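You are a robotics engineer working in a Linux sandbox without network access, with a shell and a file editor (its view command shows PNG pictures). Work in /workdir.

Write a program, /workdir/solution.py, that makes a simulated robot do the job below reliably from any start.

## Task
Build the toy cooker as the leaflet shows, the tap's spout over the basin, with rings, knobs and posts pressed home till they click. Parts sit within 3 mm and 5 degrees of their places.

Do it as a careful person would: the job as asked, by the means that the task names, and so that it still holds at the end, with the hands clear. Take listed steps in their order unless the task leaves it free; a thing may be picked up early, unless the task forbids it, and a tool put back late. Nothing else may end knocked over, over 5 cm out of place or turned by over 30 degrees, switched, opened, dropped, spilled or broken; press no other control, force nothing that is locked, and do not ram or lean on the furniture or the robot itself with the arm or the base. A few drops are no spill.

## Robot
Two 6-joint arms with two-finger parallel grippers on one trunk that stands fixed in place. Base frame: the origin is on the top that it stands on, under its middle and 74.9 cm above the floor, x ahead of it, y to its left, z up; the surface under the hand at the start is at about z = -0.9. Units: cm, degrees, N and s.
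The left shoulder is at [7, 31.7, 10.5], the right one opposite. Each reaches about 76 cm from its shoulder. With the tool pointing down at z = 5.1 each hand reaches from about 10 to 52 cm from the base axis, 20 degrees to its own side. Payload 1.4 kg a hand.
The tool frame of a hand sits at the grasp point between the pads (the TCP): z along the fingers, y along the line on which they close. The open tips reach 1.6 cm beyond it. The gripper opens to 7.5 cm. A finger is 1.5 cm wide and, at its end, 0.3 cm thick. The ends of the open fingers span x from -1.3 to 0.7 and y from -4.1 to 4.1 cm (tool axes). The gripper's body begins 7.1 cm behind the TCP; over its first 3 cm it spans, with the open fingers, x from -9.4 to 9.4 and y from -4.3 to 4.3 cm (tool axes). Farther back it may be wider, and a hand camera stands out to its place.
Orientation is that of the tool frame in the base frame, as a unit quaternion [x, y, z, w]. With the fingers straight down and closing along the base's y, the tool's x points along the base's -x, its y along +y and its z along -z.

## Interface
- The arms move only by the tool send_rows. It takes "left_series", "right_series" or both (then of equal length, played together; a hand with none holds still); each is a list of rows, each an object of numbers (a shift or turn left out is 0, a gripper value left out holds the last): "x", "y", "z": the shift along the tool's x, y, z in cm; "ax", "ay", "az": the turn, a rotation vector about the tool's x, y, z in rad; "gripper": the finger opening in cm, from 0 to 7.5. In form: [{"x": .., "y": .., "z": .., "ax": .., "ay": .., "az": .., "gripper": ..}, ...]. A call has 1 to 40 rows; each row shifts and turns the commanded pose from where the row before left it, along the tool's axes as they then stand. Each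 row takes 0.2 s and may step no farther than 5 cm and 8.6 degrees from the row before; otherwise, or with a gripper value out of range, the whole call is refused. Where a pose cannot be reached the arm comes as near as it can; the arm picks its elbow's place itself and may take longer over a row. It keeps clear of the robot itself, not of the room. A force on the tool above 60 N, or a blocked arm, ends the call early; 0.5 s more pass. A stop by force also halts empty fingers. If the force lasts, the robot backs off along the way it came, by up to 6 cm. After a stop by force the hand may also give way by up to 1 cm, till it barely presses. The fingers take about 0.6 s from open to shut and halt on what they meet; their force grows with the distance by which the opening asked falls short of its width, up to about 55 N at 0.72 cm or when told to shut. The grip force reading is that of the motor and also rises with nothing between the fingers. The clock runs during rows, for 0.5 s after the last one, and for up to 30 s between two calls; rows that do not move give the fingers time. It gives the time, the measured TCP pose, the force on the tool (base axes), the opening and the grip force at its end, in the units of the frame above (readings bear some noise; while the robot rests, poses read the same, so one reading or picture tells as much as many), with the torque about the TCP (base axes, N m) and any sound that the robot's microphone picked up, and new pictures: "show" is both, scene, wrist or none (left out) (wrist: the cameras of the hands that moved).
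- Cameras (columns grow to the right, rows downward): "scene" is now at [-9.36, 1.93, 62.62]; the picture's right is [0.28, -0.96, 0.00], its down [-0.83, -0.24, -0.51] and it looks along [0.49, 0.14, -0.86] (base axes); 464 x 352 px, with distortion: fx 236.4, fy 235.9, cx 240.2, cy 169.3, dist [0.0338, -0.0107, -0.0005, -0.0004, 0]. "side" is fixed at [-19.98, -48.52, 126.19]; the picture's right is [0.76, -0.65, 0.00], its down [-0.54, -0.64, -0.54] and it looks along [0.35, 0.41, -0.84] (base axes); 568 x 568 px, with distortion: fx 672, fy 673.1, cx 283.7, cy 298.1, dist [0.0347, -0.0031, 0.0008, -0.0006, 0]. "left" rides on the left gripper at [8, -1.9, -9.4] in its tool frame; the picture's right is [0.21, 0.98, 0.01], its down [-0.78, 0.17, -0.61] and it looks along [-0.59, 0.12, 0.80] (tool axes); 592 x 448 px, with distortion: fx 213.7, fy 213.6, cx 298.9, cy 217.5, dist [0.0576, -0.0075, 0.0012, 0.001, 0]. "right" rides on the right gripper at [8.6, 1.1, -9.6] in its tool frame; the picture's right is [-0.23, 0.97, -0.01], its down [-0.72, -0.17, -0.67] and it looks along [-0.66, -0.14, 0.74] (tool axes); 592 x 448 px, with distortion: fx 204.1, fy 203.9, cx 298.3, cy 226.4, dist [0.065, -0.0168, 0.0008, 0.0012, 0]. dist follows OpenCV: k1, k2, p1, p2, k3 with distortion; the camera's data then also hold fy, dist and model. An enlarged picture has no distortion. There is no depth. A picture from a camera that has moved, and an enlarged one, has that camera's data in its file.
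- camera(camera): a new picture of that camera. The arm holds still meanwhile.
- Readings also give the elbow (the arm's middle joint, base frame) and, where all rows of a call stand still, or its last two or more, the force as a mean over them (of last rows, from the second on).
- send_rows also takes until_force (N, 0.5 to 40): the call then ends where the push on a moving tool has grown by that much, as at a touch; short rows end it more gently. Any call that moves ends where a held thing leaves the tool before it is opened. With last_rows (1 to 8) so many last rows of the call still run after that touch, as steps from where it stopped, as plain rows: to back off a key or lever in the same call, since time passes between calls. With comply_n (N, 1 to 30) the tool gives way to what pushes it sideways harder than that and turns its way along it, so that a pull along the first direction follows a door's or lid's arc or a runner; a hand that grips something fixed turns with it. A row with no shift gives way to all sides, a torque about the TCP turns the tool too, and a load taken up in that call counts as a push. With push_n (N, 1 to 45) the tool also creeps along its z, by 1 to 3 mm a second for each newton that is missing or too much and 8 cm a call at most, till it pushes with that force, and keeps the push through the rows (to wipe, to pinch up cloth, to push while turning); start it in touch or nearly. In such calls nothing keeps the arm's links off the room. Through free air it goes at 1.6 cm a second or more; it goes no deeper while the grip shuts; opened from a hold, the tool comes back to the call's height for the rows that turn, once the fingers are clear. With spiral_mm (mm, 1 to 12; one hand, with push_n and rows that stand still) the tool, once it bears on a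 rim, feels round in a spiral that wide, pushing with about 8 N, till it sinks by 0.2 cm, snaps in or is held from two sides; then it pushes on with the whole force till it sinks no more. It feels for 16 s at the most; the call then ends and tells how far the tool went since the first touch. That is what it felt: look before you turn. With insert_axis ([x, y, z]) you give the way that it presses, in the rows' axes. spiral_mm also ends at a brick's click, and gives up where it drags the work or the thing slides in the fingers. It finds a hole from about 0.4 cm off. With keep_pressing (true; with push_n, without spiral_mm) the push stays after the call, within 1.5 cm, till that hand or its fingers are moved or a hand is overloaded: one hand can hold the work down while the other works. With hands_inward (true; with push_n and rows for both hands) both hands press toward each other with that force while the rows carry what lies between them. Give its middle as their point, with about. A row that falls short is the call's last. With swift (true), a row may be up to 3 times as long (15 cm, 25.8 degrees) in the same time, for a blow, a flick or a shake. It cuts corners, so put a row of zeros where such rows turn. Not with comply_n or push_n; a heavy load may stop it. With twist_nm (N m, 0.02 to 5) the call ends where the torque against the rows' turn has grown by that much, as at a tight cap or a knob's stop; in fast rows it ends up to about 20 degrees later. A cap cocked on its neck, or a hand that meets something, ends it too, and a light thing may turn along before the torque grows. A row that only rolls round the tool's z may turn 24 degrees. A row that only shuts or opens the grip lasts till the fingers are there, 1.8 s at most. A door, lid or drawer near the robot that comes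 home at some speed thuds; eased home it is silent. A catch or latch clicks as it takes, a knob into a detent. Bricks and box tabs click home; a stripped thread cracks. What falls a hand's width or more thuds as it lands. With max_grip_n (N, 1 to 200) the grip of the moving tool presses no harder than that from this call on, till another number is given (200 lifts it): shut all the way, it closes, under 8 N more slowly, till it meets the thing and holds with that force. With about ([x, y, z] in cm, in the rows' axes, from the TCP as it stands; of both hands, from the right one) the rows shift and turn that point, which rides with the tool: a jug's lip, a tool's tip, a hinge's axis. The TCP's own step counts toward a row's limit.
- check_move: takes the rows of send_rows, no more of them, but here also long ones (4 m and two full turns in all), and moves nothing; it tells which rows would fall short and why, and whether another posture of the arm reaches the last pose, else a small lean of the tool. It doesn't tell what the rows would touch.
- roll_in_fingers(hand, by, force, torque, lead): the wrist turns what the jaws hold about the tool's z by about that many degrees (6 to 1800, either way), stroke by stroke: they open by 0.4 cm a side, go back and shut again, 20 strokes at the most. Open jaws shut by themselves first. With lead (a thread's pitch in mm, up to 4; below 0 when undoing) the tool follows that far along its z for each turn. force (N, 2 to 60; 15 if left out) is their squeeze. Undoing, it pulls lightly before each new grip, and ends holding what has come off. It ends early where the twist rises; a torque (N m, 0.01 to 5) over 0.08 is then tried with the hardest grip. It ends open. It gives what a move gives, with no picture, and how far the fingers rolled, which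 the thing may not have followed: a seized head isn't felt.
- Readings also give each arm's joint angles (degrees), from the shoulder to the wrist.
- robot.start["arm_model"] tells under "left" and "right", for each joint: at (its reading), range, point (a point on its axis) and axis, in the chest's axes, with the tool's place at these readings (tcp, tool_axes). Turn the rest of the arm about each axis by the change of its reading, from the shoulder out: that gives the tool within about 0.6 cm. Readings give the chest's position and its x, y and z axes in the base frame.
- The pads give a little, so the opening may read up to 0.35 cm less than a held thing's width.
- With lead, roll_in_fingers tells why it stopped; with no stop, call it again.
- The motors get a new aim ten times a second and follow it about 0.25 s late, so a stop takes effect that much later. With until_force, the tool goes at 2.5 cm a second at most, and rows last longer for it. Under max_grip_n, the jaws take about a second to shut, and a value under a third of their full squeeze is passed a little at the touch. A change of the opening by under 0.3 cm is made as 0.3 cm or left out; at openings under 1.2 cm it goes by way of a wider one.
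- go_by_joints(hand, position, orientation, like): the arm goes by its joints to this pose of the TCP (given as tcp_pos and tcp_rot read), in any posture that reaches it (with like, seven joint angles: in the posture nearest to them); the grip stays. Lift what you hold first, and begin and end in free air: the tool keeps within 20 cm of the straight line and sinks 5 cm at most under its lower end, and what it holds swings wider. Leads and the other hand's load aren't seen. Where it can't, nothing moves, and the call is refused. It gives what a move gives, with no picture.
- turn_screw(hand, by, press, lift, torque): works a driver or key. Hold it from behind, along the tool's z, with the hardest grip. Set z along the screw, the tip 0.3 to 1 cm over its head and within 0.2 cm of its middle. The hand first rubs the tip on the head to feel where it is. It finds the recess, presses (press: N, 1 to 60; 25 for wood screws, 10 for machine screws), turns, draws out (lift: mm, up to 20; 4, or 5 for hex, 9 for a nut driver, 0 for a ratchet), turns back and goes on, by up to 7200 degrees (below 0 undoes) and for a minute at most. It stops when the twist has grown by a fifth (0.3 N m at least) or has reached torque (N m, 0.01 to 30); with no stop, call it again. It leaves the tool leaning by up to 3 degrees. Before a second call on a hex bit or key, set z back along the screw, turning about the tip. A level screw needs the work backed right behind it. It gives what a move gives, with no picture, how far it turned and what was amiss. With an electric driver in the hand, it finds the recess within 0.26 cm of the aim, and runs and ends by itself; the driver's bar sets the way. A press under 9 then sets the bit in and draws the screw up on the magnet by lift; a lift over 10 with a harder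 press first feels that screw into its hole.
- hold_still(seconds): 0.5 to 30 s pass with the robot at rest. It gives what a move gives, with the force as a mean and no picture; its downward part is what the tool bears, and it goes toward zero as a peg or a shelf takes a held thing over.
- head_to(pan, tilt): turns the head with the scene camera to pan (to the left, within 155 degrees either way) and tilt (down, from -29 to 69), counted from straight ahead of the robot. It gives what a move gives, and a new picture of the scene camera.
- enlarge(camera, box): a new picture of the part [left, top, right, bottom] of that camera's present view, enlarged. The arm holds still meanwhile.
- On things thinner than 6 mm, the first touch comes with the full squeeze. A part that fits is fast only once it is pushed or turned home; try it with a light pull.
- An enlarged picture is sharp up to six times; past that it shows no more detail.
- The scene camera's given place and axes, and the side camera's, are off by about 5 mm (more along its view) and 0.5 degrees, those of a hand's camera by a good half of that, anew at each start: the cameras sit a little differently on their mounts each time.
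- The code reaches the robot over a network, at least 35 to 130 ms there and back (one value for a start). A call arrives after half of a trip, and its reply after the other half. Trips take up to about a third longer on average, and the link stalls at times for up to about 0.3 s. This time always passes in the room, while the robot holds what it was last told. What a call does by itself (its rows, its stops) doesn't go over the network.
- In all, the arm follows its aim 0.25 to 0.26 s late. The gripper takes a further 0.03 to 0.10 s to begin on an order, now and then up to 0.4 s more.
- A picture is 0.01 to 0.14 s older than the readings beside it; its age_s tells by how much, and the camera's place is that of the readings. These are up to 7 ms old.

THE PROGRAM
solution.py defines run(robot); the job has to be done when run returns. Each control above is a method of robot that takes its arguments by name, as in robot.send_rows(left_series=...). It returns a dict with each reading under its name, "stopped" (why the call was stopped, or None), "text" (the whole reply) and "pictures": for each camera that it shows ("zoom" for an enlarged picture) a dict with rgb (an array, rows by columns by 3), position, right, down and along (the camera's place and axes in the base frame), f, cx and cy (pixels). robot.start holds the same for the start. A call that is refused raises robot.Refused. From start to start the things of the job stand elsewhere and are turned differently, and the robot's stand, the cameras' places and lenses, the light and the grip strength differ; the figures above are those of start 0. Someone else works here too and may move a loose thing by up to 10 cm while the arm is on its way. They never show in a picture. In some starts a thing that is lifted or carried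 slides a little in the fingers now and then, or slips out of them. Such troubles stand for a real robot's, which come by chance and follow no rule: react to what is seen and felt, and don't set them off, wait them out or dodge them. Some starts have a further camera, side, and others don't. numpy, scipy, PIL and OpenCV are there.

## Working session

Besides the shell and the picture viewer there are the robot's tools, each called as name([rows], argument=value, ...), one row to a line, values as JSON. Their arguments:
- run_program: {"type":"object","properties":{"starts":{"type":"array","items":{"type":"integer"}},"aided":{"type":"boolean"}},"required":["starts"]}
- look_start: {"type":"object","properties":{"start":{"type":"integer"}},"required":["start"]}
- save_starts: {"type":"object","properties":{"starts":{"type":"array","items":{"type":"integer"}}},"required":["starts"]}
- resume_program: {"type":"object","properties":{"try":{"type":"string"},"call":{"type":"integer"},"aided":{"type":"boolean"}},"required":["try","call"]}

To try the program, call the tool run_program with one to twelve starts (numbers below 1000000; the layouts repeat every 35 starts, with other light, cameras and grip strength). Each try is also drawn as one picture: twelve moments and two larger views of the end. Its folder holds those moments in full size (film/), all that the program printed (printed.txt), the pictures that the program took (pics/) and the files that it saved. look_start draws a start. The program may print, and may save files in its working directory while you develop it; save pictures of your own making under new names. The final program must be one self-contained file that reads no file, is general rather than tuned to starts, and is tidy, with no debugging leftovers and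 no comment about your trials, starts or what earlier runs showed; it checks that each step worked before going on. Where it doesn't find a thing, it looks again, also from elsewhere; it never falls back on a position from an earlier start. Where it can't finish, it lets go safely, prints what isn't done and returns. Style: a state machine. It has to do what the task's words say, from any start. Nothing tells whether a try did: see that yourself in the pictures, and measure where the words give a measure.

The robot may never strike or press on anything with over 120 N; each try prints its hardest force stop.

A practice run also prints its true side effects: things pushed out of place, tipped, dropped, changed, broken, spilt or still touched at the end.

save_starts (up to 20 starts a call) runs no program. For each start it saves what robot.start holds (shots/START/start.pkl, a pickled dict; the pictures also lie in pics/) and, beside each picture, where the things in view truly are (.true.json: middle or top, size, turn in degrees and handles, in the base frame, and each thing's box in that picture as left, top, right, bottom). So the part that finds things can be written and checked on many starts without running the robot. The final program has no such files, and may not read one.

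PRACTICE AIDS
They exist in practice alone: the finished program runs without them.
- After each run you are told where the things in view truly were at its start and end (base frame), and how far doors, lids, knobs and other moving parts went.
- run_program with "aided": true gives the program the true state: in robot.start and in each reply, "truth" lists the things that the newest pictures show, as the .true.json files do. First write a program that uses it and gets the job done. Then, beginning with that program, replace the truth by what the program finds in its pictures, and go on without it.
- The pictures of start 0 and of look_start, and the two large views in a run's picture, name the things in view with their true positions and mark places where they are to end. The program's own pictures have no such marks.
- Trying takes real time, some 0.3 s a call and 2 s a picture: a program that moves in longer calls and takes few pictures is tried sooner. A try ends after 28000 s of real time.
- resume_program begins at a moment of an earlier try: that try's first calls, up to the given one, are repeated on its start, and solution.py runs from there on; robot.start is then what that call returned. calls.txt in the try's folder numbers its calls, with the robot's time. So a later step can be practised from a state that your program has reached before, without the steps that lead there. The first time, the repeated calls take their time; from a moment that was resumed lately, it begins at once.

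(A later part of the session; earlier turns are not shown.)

```bash
cd /workdir && wc -l src/*.py && cat src/a_base.py src/b_parts.py
```

```text
   199 src/a_base.py
   315 src/b_parts.py
   279 src/c_vision.py
   312 src/d_arm.py
   388 src/e_plan.py
   263 src/f_survey.py
   247 src/g_hands.py
   247 src/z_job.py
  2250 total
"""Builds the toy cooker of the leaflet with two arms, guided by the head and hand cameras.

Lengths are in cm and angles in radians; a pose is a 4 x 4 matrix in the base frame.
"""
import itertools
from collections import Counter, namedtuple
from enum import Enum

import cv2
import numpy as np
from scipy import ndimage
from scipy.optimize import least_squares
from scipy.spatial import ConvexHull
from scipy.spatial.transform import Rotation

DEG = np.pi / 180
X, Y, Z = 0, 1, 2
RANDOM = np.random.default_rng(0)


class Trouble(Exception):
    """A step did not work out; the state machine decides how to go on."""


# ---------------------------------------------------------------- poses

def twist(v):
    """The poses that shift by v[..., :3] and turn by the rotation vectors v[..., 3:]."""
    v = np.asarray(v, float)
    out = np.zeros(v.shape[:-1] + (4, 4))
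    out[..., :3, :3] = Rotation.from_rotvec(v[..., 3:].reshape(-1, 3)).as_matrix().reshape(v.shape[:-1] + (3, 3))
    out[..., :3, 3], out[..., 3, 3] = v[..., :3], 1
    return out


def untwist(pose):
    turns = Rotation.from_matrix(pose[..., :3, :3].reshape(-1, 3, 3)).as_rotvec()
    return np.concatenate([pose[..., :3, 3], turns.reshape(pose.shape[:-2] + (3,))], -1)


def shift(x=0.0, y=0.0, z=0.0):
    out = np.tile(np.eye(4), np.broadcast(x, y, z).shape + (1, 1))
    out[..., 0, 3], out[..., 1, 3], out[..., 2, 3] = x, y, z
    return out


def turn(axis, angle):
    i, j = (axis + 1) % 3, (axis + 2) % 3
    out = np.tile(np.eye(4), np.shape(angle) + (1, 1))
    out[..., i, i] = out[..., j, j] = np.cos(angle)
    out[..., j, i] = np.sin(angle)
    out[..., i, j] = -out[..., j, i]
    return out


def inverse(pose):
    out = np.array(pose)
    out[..., :3, :3] = np.swapaxes(pose[..., :3, :3], -1, -2)
    out[..., :3, 3:] = -out[..., :3, :3] @ pose[..., :3, 3:]
    return out


def spin(pose, vectors):
    return vectors @ np.swapaxes(pose[..., :3, :3], -1, -2)


def carry(pose, points):
    return spin(pose, points) + pose[..., None, :3, 3]


def length(v):
    return np.sqrt(np.einsum("...i,...i", v, v))


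def unit(v):
    return v / (length(v)[..., None] + 1e-12)


def heading(pose):
    return np.arctan2(pose[..., 1, 0], pose[..., 0, 0])


def gap(a, b):
    """The distance and the angle between two poses."""
    v = untwist(inverse(a) @ b)
    return length(v[..., :3]), length(v[..., 3:])


def blend(a, b, shares):
    """The poses at these shares of the straight way from a to b."""
    return a @ twist(np.multiply.outer(shares, untwist(inverse(a) @ b)))


def ramp(value, low, high):
    return np.clip((value - low) / (high - low), 0, 1)


def grid(*axes):
    return np.array(list(itertools.product(*axes)), float)


CUBE = grid((-1, 1), (-1, 1), (-1, 1))


# ---------------------------------------------------------------- the robot's build

ARM_BASES = {"left": (6.0, 30.0, 10.5), "right": (6.0, -30.0, 10.5)}
SHOULDER_OUT, UPPER_ARM, FOREARM, WRIST_LINK = 2.0, 26.4, (24.5, 6.0), 7.4
WRIST_TO_TOOL = turn(Y, np.pi / 2) @ shift(4.4, 0, 16.63)
JOINT_AXES = (Z, Y, Y, Y, Z, X)
JOINT_LOW = np.array([-148, -88, 2, -88, -88, -118]) * DEG
JOINT_HIGH = np.array([148, 118, 175, 88, 88, 118]) * DEG
STIFFNESS = np.array([80.0, 80.0, 80.0, 10.0, 10.0, 10.0])        # N m per radian
SAG = np.array([0.0, 0.04, 0.08, 0.3, 0.9, 0.0]) * DEG            # bending that the readings miss, per N m
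BACKLASH = np.array([0.1, 0.0, 0.0, 0.0, 0.02, 0.04]) * DEG
STOWED = np.array([0, -45, 110, -25, 0, 0]) * DEG
FINGER_TIP, WIDEST = 1.6, 7.5
POINTING_DOWN = turn(Y, np.pi)
NECK, NECK_TO_EYE = (-16.0, 0.0, 69.4), shift(9.37, 0, 2.51) @ turn(Y, np.pi / 2) @ turn(Z, -np.pi / 2)


def links(base, q):
    """The frames of the six joints, and that of the tool, at the joint angles q[..., 6]."""
    steps = (base, shift(SHOULDER_OUT), shift(z=UPPER_ARM) @ turn(Y, -np.pi / 2),
             shift(FOREARM[0], 0, FOREARM[1]), shift(WRIST_LINK), np.eye(4))
    frames = [np.eye(4)]
    for i, (step, axis) in enumerate(zip(steps, JOINT_AXES)):
        frames.append(frames[-1] @ step @ turn(axis, q[..., i]))
    return frames[1:] + [frames[-1] @ WRIST_TO_TOOL]


def tool_at(base, q):
    return links(base, q)[-1]


def joints_for(base, tool):
    """The joint angles for tool poses; nan where the arm is too short."""
    wrist = inverse(base) @ tool @ inverse(WRIST_TO_TOOL)
    place = wrist[..., :3, 3]
    swing = np.arctan2(place[..., 1], place[..., 0])
    axes = turn(Z, -swing) @ wrist
    pitch = np.arctan2(-axes[..., 2, 0], axes[..., 0, 0])
    out = np.hypot(place[..., 0], place[..., 1]) - SHOULDER_OUT - WRIST_LINK * np.cos(pitch)
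    up = place[..., 2] + WRIST_LINK * np.sin(pitch)
    forearm = np.hypot(*FOREARM)
    cosine = (out ** 2 + up ** 2 - UPPER_ARM ** 2 - forearm ** 2) / (2 * UPPER_ARM * forearm)
    bend = np.arccos(np.where(abs(cosine) <= 1, cosine, np.nan))
    shoulder = np.arctan2(out, up) - np.arctan2(forearm * np.sin(bend), UPPER_ARM + forearm * cosine)
    elbow = bend + np.arctan2(FOREARM[1], FOREARM[0])
    nod = (pitch - shoulder - elbow + 1.5 * np.pi) % (2 * np.pi) - np.pi
    return np.stack([swing, shoulder, elbow, nod, np.arcsin(np.clip(axes[..., 1, 0], -1, 1)),
                     np.arctan2(-axes[..., 1, 2], axes[..., 1, 1])], -1)


def joint_torques(frames, point, force):
    """What a force (N) at a point does about each joint (N m)."""
    return np.stack([(np.cross(point - f[..., :3, 3], force) * f[..., :3, axis]).sum(-1) / 100
                     for f, axis in zip(frames, JOINT_AXES)], -1)


def own_weight(q):
    """The torques of the arm's weight about its joints."""
    frames, total = links(np.eye(4), q), 0
    for link, middle, weight in ((1, (0, 0, 13.2), 11.8), (2, (12.2, 0, 3), 9.8), (3, (3.5, 0, 0), 8.3),
                                 (5, (7, 0, 0), 8.8)):
        point = carry(frames[link], np.array([middle], float))[..., 0, :]
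        total = total + joint_torques(frames, point, (0, 0, -weight)) * (np.arange(6) <= link)
    return total


def hand_balls(camera):
    """Balls (x, y, z, radius, jaw) in the tool frame that cover the shut gripper and its camera."""
    balls = []
    for z, back, thick in ((1.45, -0.8, 0.3), (0.8, -1.4, 0.56), (0, -2.2, 0.85), (-1.1, -3.2, 1.25),
                           (-2.4, -4.4, 1.7), (-3.9, -5.9, 2.2), (-5.9, -9.7, 2.5)):
        r = thick / 2
        for x in np.linspace(0.7 - r, back + r, 2 + int(-back / 2.5)):
            balls += [(x, jaw * r, z, r, jaw) for jaw in (-1, 1)]
    balls += [(x, y, -7.9, 1.7, 0) for x in (-8.4, -5.7, -3, -0.4) for y in (-3.3, -1.1, 1.1, 3.3)]
    balls += [(-4.4, 0, z, 3.6, 0) for z in (-11, -15)]
    balls += [(camera[0] + 0.6, camera[1], camera[2] - 1.0, 1.9, 0)]
    balls += [(x, camera[1] * x / 8, -11.7, 1.3, 0) for x in (0.5, 3, 5.5)]
    return np.array(balls)


def hand_hulls(opening):
    """The corners of convex bodies in the tool frame that cover the fingers and their rail, with a little to spare."""
    finger = np.array([(1, -0.15, 1.9), (1, 0.5, 1.9), (-1.3, -0.15, 1.9), (-1.3, 0.5, 1.9), (1, -0.15, -7),
                       (1, 2.9, -7), (1, 2.9, -4.5), (-9.6, -0.15, -7), (-9.6, 2.9, -7), (-9.6, -0.15, -5.5)])
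    return [(finger + (0, opening / 2, 0)) * (1, jaw, 1) for jaw in (-1, 1)] + [(-4.3, 0, -8) + CUBE * (5.3, 4.7, 2)]


LINK_BALLS = {3: np.array([(7.4, 0, 0, 4.3), (7.4, 0, 6, 4.5)]),
              2: np.array([(x, 0, 6, 4.3) for x in (24.5, 18, 12, 6, 0)]),
              1: np.array([(0, 0, z, 5.0) for z in (26.4, 21, 15, 9)])}
ROBOT_BOXES = ([((6, y, 0), (4.5, 10.5, 2.2)) for y in (-30, 30)] + [((6, y, 7), (5, 5, 7)) for y in (-30, 30)]
               + [((0, 0, 0), (5, 5, 3.5)), ((0, 0, 5), (3, 3, 5)), ((-12, 0, 62), (8, 9, 8))]
               + [((-0.38 * (z - 8), 0, z), (3.5, 2.5, 5)) for z in (14, 24, 34, 44, 52)])
MAST_BALLS = np.array([(-0.38 * (z - 8), 0, z, 2.6) for z in range(8, 50, 2)])


# ---------------------------------------------------------------- the parts

CHAMFER, CLICK_FORCE = 0.15, 48                         # the hardest push for a click, in N
BLOCK = dict(long=27.0, wide=17.0, high=6.5, body=6.1, basin=2.44, tap=1.2, post_long=2.46, post_wide=1.86)
BASIN = dict(high=2.6, rim=2.8, inner=2.15, body=2.39, sunk=1.8, foot=0.28)
TAP = dict(tenon=1.14, sunk=1.6, collar=1.7, neck=0.72, column=0.66, high=4.8, arm=3.99, out=3.3, pipe=0.43,
           nozzle=2.62, bend=0.62)
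RING = dict(high=1.5, radius=2.7, first=0.645, pitch=0.342, fillet=0.07)
KNOB = dict(high=2.0, radius=1.4, dot=0.5, fillet=0.46)
POST = dict(long=2.4, wide=1.8, shoulder=12.7, high=14.3, pin=0.5, groove=0.665, sunk=2.2)
< truncated lines 264-297 >
...array(a) * self.scale, np.array(b) * self.scale
        self.marks += [(a + (b - a) * (i + 1) / (count + 1), unit(b - a)) for i in range(count)]

    def rectangle(self, x, y, z, long, wide, step):
        for k in (-0.5, 0.5):
            self.line((x - long / 2, y + k * wide, z), (x + long / 2, y + k * wide, z), int(long / step))
            self.line((x + k * long, y - wide / 2, z), (x + k * long, y + wide / 2, z), int(wide / step))

    def circle(self, x, y, z, radius, count):
        for a in np.arange(count) * 2 * np.pi / count:
            c, s = np.cos(a), np.sin(a)
            self.marks.append((np.array([x + radius * c, y + radius * s, z]) * self.scale, np.array([-s, c, 0])))

    def tube(self, a, b, radius, count):
        self.tubes.append((np.array(a) * self.scale, np.array(b) * self.scale, radius * self.scale, count))

    def bulk(self, x, y, low, high, long, wide, sides=4):
        """An upright prism, with that many sides, that hides things and must not be run into."""
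        middle, half = np.array([[x, y, (low + high) / 2], [long / 2, wide / 2, (high - low) / 2]]) * self.scale
        self.boxes.append((middle, half))
        self.solids.append(prism(middle, half, sides))

    def cuboid(self, low, high, long, wide, step):
        self.bulk(0, 0, low, high, long, wide)
        for z in (low, high):
            self.rectangle(0, 0, z, long, wide, step)
        for x, y in grid((-long / 2, long / 2), (-wide / 2, wide / 2)):
            self.line((x, y, low), (x, y, high), int((high - low) / step))

    def cylinder(self, low, high, radius, count):
        self.bulk(0, 0, low, high, 2 * radius, 2 * radius, 12)
        self.tube((0, 0, low), (0, 0, high), radius, count)

    def grasp(self, point, swing, tilt, beyond, width, cost, lie=np.eye(4), skew=None):
        """A grasp from above whose fingertips reach that far beyond the point, tilted about the closing line.

        The hand may also come askew by that turn either way; the pads then set the part square as they close.
        """
        skews = [np.eye(4)] if skew is None else [np.eye(4), skew, inverse(skew)]
        self.settles += [len(self.grasps)] * len(skews)
        for askew, more in zip(skews, (0, 2.5, 2.5)):
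            self.grasps.append(shift(*np.array(point) * self.scale) @ inverse(lie) @ turn(Z, swing * DEG) @ askew
                               @ turn(Y, -tilt * DEG) @ POINTING_DOWN @ shift(z=beyond - FINGER_TIP))
            self.widths.append(width * self.scale)
            self.costs.append(cost + more)

    def finish(self, *lies):
        """Takes the turns in which the part can lie on a table, the usual one first."""
        self.points, self.directions = (np.array(v) for v in zip(*self.marks))
        self.grasps, self.widths, self.costs = np.array(self.grasps), np.array(self.widths), np.array(self.costs)
        self.corners = np.vstack([middle + half * CUBE for middle, half in self.boxes])
        self.middle = (self.corners.min(0) + self.corners.max(0)) / 2
        self.radius = length(self.corners - self.middle).max()
        for lie in lies:
            lowest = carry(lie, self.outline(self.middle + 99 * lie[0, :3])[0] - self.middle)[:, 2].min()
            self.lies.append(shift(z=-lowest) @ lie @ shift(*-self.middle))
        balls = []
        for middle, half in self.boxes:
            r = np.clip(half.min(), 0.6, 1.4)
            spans = [np.linspace(-h, h, int(np.ceil(h / r * 0.8)) + 1) for h in np.maximum(half - 0.8 * r, 0)]
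            balls += [(*(middle + p), r) for p in grid(*spans)]
        self.balls = np.array(balls)
        low, high = self.corners.min(0), self.corners.max(0)
        cloud = low + (high - low) * (np.arange(1500)[:, None] * (0.8192, 0.6710, 0.5497) % 1)
        self.skin = cloud[hidden(cloud, cloud + 1e-3, self.solids, 0.08)][:60]      # points that lie within the part
        return self

    def outline(self, eye):
        """The points and directions of the edges, with the flanks of round bodies as seen from that point."""
        points, directions = [self.points], [self.directions]
        for a, b, radius, count in self.tubes:
            axis = unit(b - a)
            toward = eye - a - axis * ((eye - a) @ axis)
            near = radius / max(length(toward), radius)
            along = a + np.outer(np.arange(1, count + 1) / (count + 1), b - a) + radius * near * unit(toward)
            aside = radius * np.sqrt(1 - near ** 2) * np.cross(axis, unit(toward))
            points += [along + aside, along - aside]
            directions.append(np.tile(axis, (2 * count, 1)))
        return np.vstack(points), np.vstack(directions)

    def nearest_twin(self, pose, to):
        """Of the poses in which the part looks the same as in this one, the nearest to another."""
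        if self.round:
            between = inverse(pose) @ to
            return pose @ turn(Z, np.arctan2(between[1, 0] - between[0, 1], between[0, 0] + between[1, 1]))
        twins = pose @ self.twins
        return twins[gap(twins, to)[1].argmin()]


def prism(middle, half, sides=4):
    """The planes (normal and offset, negative inside) of an upright prism."""
    angles = np.arange(sides) * 2 * np.pi / sides
    normals = np.vstack([np.c_[np.cos(angles), np.sin(angles), 0 * angles], [[0, 0, 1], [0, 0, -1]]])
    reach = length(normals * half) * np.where(normals[:, 2] == 0, 1 if sides == 4 else np.cos(np.pi / sides), 1)
    return np.c_[normals, -reach - normals @ middle]


UPRIGHT, ON_ITS_SIDE, UPSIDE_DOWN = np.eye(4), turn(Y, np.pi / 2), turn(Y, np.pi)


def make_block(scale):
    d, kind = BLOCK, Kind("block", "wood", scale)
    kind.cuboid(-d["body"], 0, d["long"], d["wide"], 0.8)
    kind.circle(0, 0, -d["high"], 1, 4)                 # where its feet meet the table
    for name, (x, y, _) in STEPS:
        if name == "basin":
            kind.circle(x, y, 0, d["basin"], 32)
        elif name == "tap":
            kind.rectangle(x, y, 0, d["tap"], d["tap"], 0.29)
        elif name == "post":
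            kind.rectangle(x, y, 0, d["post_long"], d["post_wide"], 0.35)
        elif name == "ring" or "knob" in name:
            radius, high = (0.7, 0.95) if name == "ring" else (0.5, 1.25)
            kind.circle(x, y, high, radius - CHAMFER, 8)
            kind.tube((x, y, 0), (x, y, high - CHAMFER), radius, 3)
            kind.bulk(x, y, 0, high - CHAMFER, 2 * radius, 2 * radius, 8)
    x, y, _ = STEPS[0][1]
    for toward, wall, cost in ((0, d["long"] / 2 - x, 0), (-90, d["wide"] / 2 + y, 1.5)):
        width = wall - 0.8 * d["basin"]                 # one finger in the basin's hole, the other outside
        for swing, tilt in grid((toward + 90, toward - 90), (0, 12, 24, 36, -12)):
            tips = np.array([x, y, -1.5]) + carry(turn(Z, toward * DEG), np.array([[wall - width / 2, 0, 0]]))[0]
            tips += (0.022 * tilt - 0.6) * turn(Z, swing * DEG)[:3, 0]
            kind.grasp(tips, swing, tilt, 0, width, cost + (tilt / 25) ** 2)
    return kind.finish(UPRIGHT)


def add_round_grasps(kind, low, high, radius):
    for tilt in (0, 8, 16, 24, 32, 40, 46, -10, -20, -30, -36):
        tip = low + (0.3 + 0.7 * abs(np.sin(tilt * DEG))) / kind.scale
        kind.grasp((0, 0, tip), 0, tilt, 0, 2 * radius, (tilt / 25) ** 2)
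    for tilt in (55, 70, 90, 110, 125, 135, 150, 180, -45, -55, -70, -90, -110, -125, -135, -150):
        kind.grasp((0, 0, high / 2), 0, tilt, 0.4, 2 * radius, 4)


def make_basin(scale):
    d, kind = BASIN, Kind("basin", "grey", scale, 24, BASIN["sunk"], 0.4, squeeze=20)
    kind.cylinder(d["foot"], d["sunk"], d["body"], 4)
    kind.tube((0, 0, d["sunk"]), (0, 0, d["high"]), d["rim"], 3)
    kind.bulk(0, 0, d["sunk"], d["high"] - 0.05, 2 * d["rim"], 2 * d["rim"], 12)
    kind.circle(0, 0, 0, d["body"] - d["foot"], 12)
    for z, radius in ((d["foot"], d["body"]), (d["sunk"], d["rim"]), (d["high"] - 0.04, d["rim"] - 0.04),
                      (d["high"], d["inner"])):
        kind.circle(0, 0, z, radius, 36)
    add_round_grasps(kind, d["sunk"] - 0.3, d["high"], d["rim"])
    return kind.finish(UPRIGHT, UPSIDE_DOWN)


def make_ring(scale):
    d, kind = RING, Kind("ring", "striped", scale, 24, 0.95, clicks=True)
    kind.cylinder(0, d["high"] - d["fillet"], d["radius"], 3)
    kind.circle(0, 0, 0, d["radius"], 32)
    kind.circle(0, 0, d["high"] - d["fillet"], d["radius"] - d["fillet"], 32)
    for i in range(6):
        kind.circle(0, 0, d["high"], d["first"] + i * d["pitch"], 8 + 3 * i)
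    add_round_grasps(kind, 0, d["high"], d["radius"])
    return kind.finish(UPRIGHT, UPSIDE_DOWN)


def make_knob(scale, colour):
    d, kind = KNOB, Kind(colour + " knob", colour, scale, 24, 1.25, clicks=True)
    kind.cylinder(0, d["high"] - d["fillet"], d["radius"], 5)
    kind.bulk(0, 0, d["high"] - d["fillet"], d["high"], *[2 * (d["radius"] - d["fillet"])] * 2, 8)
    kind.circle(0, 0, 0, d["radius"], 28)
    kind.circle(0, 0, d["high"] - 0.3 * d["fillet"], d["radius"] - 0.3 * d["fillet"], 24)
    kind.circle(0, 0, d["high"], d["dot"], 16)
    add_round_grasps(kind, 0.1, d["high"], d["radius"])
    return kind.finish(UPRIGHT, ON_ITS_SIDE, UPSIDE_DOWN)


def make_tap(scale):
    """The origin lies under the collar, and the spout points along -y."""
    d, kind = TAP, Kind("tap", "metal", scale, 1, TAP["sunk"], 0.7)
    kind.cuboid(CHAMFER - d["sunk"], 0, d["tenon"], d["tenon"], 0.2)
    kind.rectangle(0, 0, -d["sunk"], *[d["tenon"] - 2 * CHAMFER] * 2, 0.2)
    kind.cuboid(0, d["neck"], d["collar"], d["collar"], 0.35)
    kind.cylinder(d["neck"], d["high"], d["column"], 14)
    kind.circle(0, 0, d["high"], d["column"] - 0.05, 14)
    bend = [(0, d["bend"] * (1 - np.sin(a)) - d["out"], d["arm"] - d["bend"] * (1 - np.cos(a)))
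            for a in np.arange(0, 91, 30) * DEG]
    pipe = [(0, -d["column"], d["arm"]), *bend, (0, -d["out"], d["nozzle"])]
    for a, b, count in zip(pipe, pipe[1:], (8, 1, 1, 1, 3)):
        kind.tube(a, b, d["pipe"], count)
    kind.circle(0, -d["out"], d["nozzle"], d["pipe"], 8)
    kind.bulk(0, -d["out"] / 2, d["arm"] - 0.3, d["arm"] + 0.3, 0.55, d["out"] - 0.3)
    kind.bulk(0, -d["out"], d["nozzle"], d["arm"] - 0.3, 2 * d["pipe"], 2 * d["pipe"], 8)
    span, sides = d["column"] + d["out"] + d["pipe"], (turn(Y, 93 * DEG), turn(Y, -93 * DEG))
    for lie, flip in itertools.product(sides, (0, 180)):
        downhill = lie[2, 0] * (1 if flip else -1)

        def add(point, swing, tilt, width, cost, skew=None):
            beyond = (0.75 * scale - 0.25 - 0.7 * abs(np.sin(tilt * DEG))) / np.cos(tilt * DEG)
            kind.grasp(point, swing + flip, tilt, beyond, width, cost, lie, skew)

        for tilt in (0, 15, -15) + ((28, 36, 41, 45, 48, -28) if downhill < 0 else (-22, -27, -31, -33, -35, 30, 42)):
            add((0, d["column"] - span / 2, 3.1 if tilt < -20 else 2.8), 0, tilt, span, 1.0)
        for tilt in (0, 20, 38, -20):
            add((0, 0, -0.7), 0, tilt, d["collar"], 2.0, turn(Z, 20 * DEG))
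            add((0, 0, 1.8), 0, tilt, 2 * d["column"], 2.0, turn(Z, 20 * DEG))
            add((0, 0.2 - d["out"], 3.55), 90, tilt, d["arm"] + d["pipe"] - d["nozzle"], 2.5, turn(Z, 20 * DEG))
    for swing, tilt in grid((90, -90), (0, 12, 24, 36, 46, -12, -24, -36)):
        kind.grasp((0, 0, 3.2), swing, tilt, 0.8, 2 * d["column"], (tilt / 30) ** 2)
    return kind.finish(*sides, turn(X, 52 * DEG))


def make_post(scale):
    d, kind = POST, Kind("post", "wood", scale, 2, POST["sunk"], clicks=True)
    kind.cuboid(CHAMFER, d["shoulder"], d["long"], d["wide"], 0.35)
    kind.rectangle(0, 0, 0, d["long"] - 2 * CHAMFER, d["wide"] - 2 * CHAMFER, 0.5)
    for x, y in grid((-d["long"] / 2, d["long"] / 2), (-d["groove"] / 2, d["groove"] / 2)):
        kind.line((x, y, d["sunk"]), (x, y, d["shoulder"]), 20)
        kind.line((x, y, d["sunk"]), (x, 0, d["sunk"]), 3)
    kind.cylinder(d["shoulder"], d["high"] - CHAMFER, d["pin"], 3)
    kind.circle(0, 0, d["high"], d["pin"] - CHAMFER, 10)
    for swing, tilt, z in grid((0, 90), (0, 10, 20, 30, 40, 48, 56, 66, 74, 82, -20, -35, -45), (11.3, 9.3, 7)):
        kind.grasp((0, 0, z), swing, tilt, 1.3 if abs(tilt) < 42 else 0.4, d["long"] if swing else d["wide"],
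                   (tilt / 35) ** 2 + swing / 120 + (0.4 if z > 11 else 0))
    return kind.finish(turn(X, np.pi / 2), ON_ITS_SIDE)


def make_board(scale):
    d, kind = BOARD, Kind("board", "teal", scale, 2, POST["shoulder"] - POST["sunk"], 1.5)
    kind.cuboid(0, d["high"], d["long"], d["thick"], 0.55)
    for x, tilt, deep in grid(np.arange(-4, 5) * 2.4, (20, 27, 34, 41, 48, 55, 62, -25, -35, -45), (1.0, 2.0, 3.0)):
        kind.grasp((x, 0, d["high"] - deep), 0, tilt, 1.2, d["thick"], (tilt / 45) ** 2 + (x / 6) ** 2 + 0.6 / deep,
                   skew=turn(X, 3.5 * DEG) if abs(x) < 5 and 30 < tilt < 50 else None)
    return kind.finish(turn(X, np.pi / 2))


def make_plank(scale):
    d, kind = PLANK, Kind("plank", "red", scale, 2, POST["high"] - POST["shoulder"])
    kind.cuboid(0, d["high"], d["long"], d["wide"], 0.5)
    for name, (x, _, _) in STEPS:
        if name == "post":
            kind.circle(x, 0, d["high"], d["hole"], 14)
    for x, tilt in grid((-7, -3.5, 0, 3.5), (0, 10, 17, 24, 31, 38, 45, -15, -25, -34)):
        tip = (0.3 + 0.7 * abs(np.sin(tilt * DEG))) / scale
        kind.grasp((x, 0, tip), 0, tilt, 0, d["wide"], (tilt / 30) ** 2 + (x / 4) ** 2)
        kind.grasp((x, 0, tip + 0.4), 0, tilt, 0, d["wide"], (tilt / 30) ** 2 + (x / 4) ** 2 + 1, skew=turn(X, 7 * DEG))
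    return kind.finish(UPRIGHT)


def make_rest(scale):
    d, kind = REST, Kind("rest", "grey", scale)
    kind.cuboid(0, d["high"], d["long"], d["wide"], 0.7)
    kind.rectangle(0, d["post_y"], d["high"], 1.25, 1.25, 0.3)
    return kind.finish(UPRIGHT)


def make_leaflet(scale):
    """A card folded to a roof whose ridge runs along x; the printed side faces -y."""
    d, kind = LEAFLET, Kind("leaflet", "grey", scale)
    for x, z in grid((-0.5, 0.5), (0, 1)):
        foot, ridge = (x * d["long"], -d["deep"] / 2, 0), (x * d["long"], 0, d["high"])
        kind.line(foot, ridge, 12)
        kind.line((0, *(ridge if z else foot)[1:]), ridge if z else foot, 16)
    for low in np.arange(8) / 8:
        kind.bulk(0, 0, low * d["high"], (low + 1 / 8) * d["high"], d["long"], (1 - low) * d["deep"])
    kind.finish(UPRIGHT)
    face = scale * np.array([[d["long"], 0, 0], [0, d["deep"] / 2, d["high"]], [0, -d["deep"] / 2, 0]])
    kind.skin = grid(np.linspace(-0.46, 0.46, 10), (0.04, 0.15, 0.3, 0.5), [1]) @ face
    kind.skirt = np.vstack([grid(np.linspace(-0.5, 0.5, 10), [-0.07], [1]),
                            grid((-0.55, 0.55), (0.03, 0.15, 0.3), [1])]) @ face
    kind.solids = []
    return kind


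def make_kinds(scale):
    kinds = [make(scale) for make in (make_block, make_rest, make_basin, make_tap, make_ring, make_post,
                                      make_board, make_plank)]
    return {kind.name: kind for kind in kinds + [make_knob(scale, "red"), make_knob(scale, "blue")]}
```

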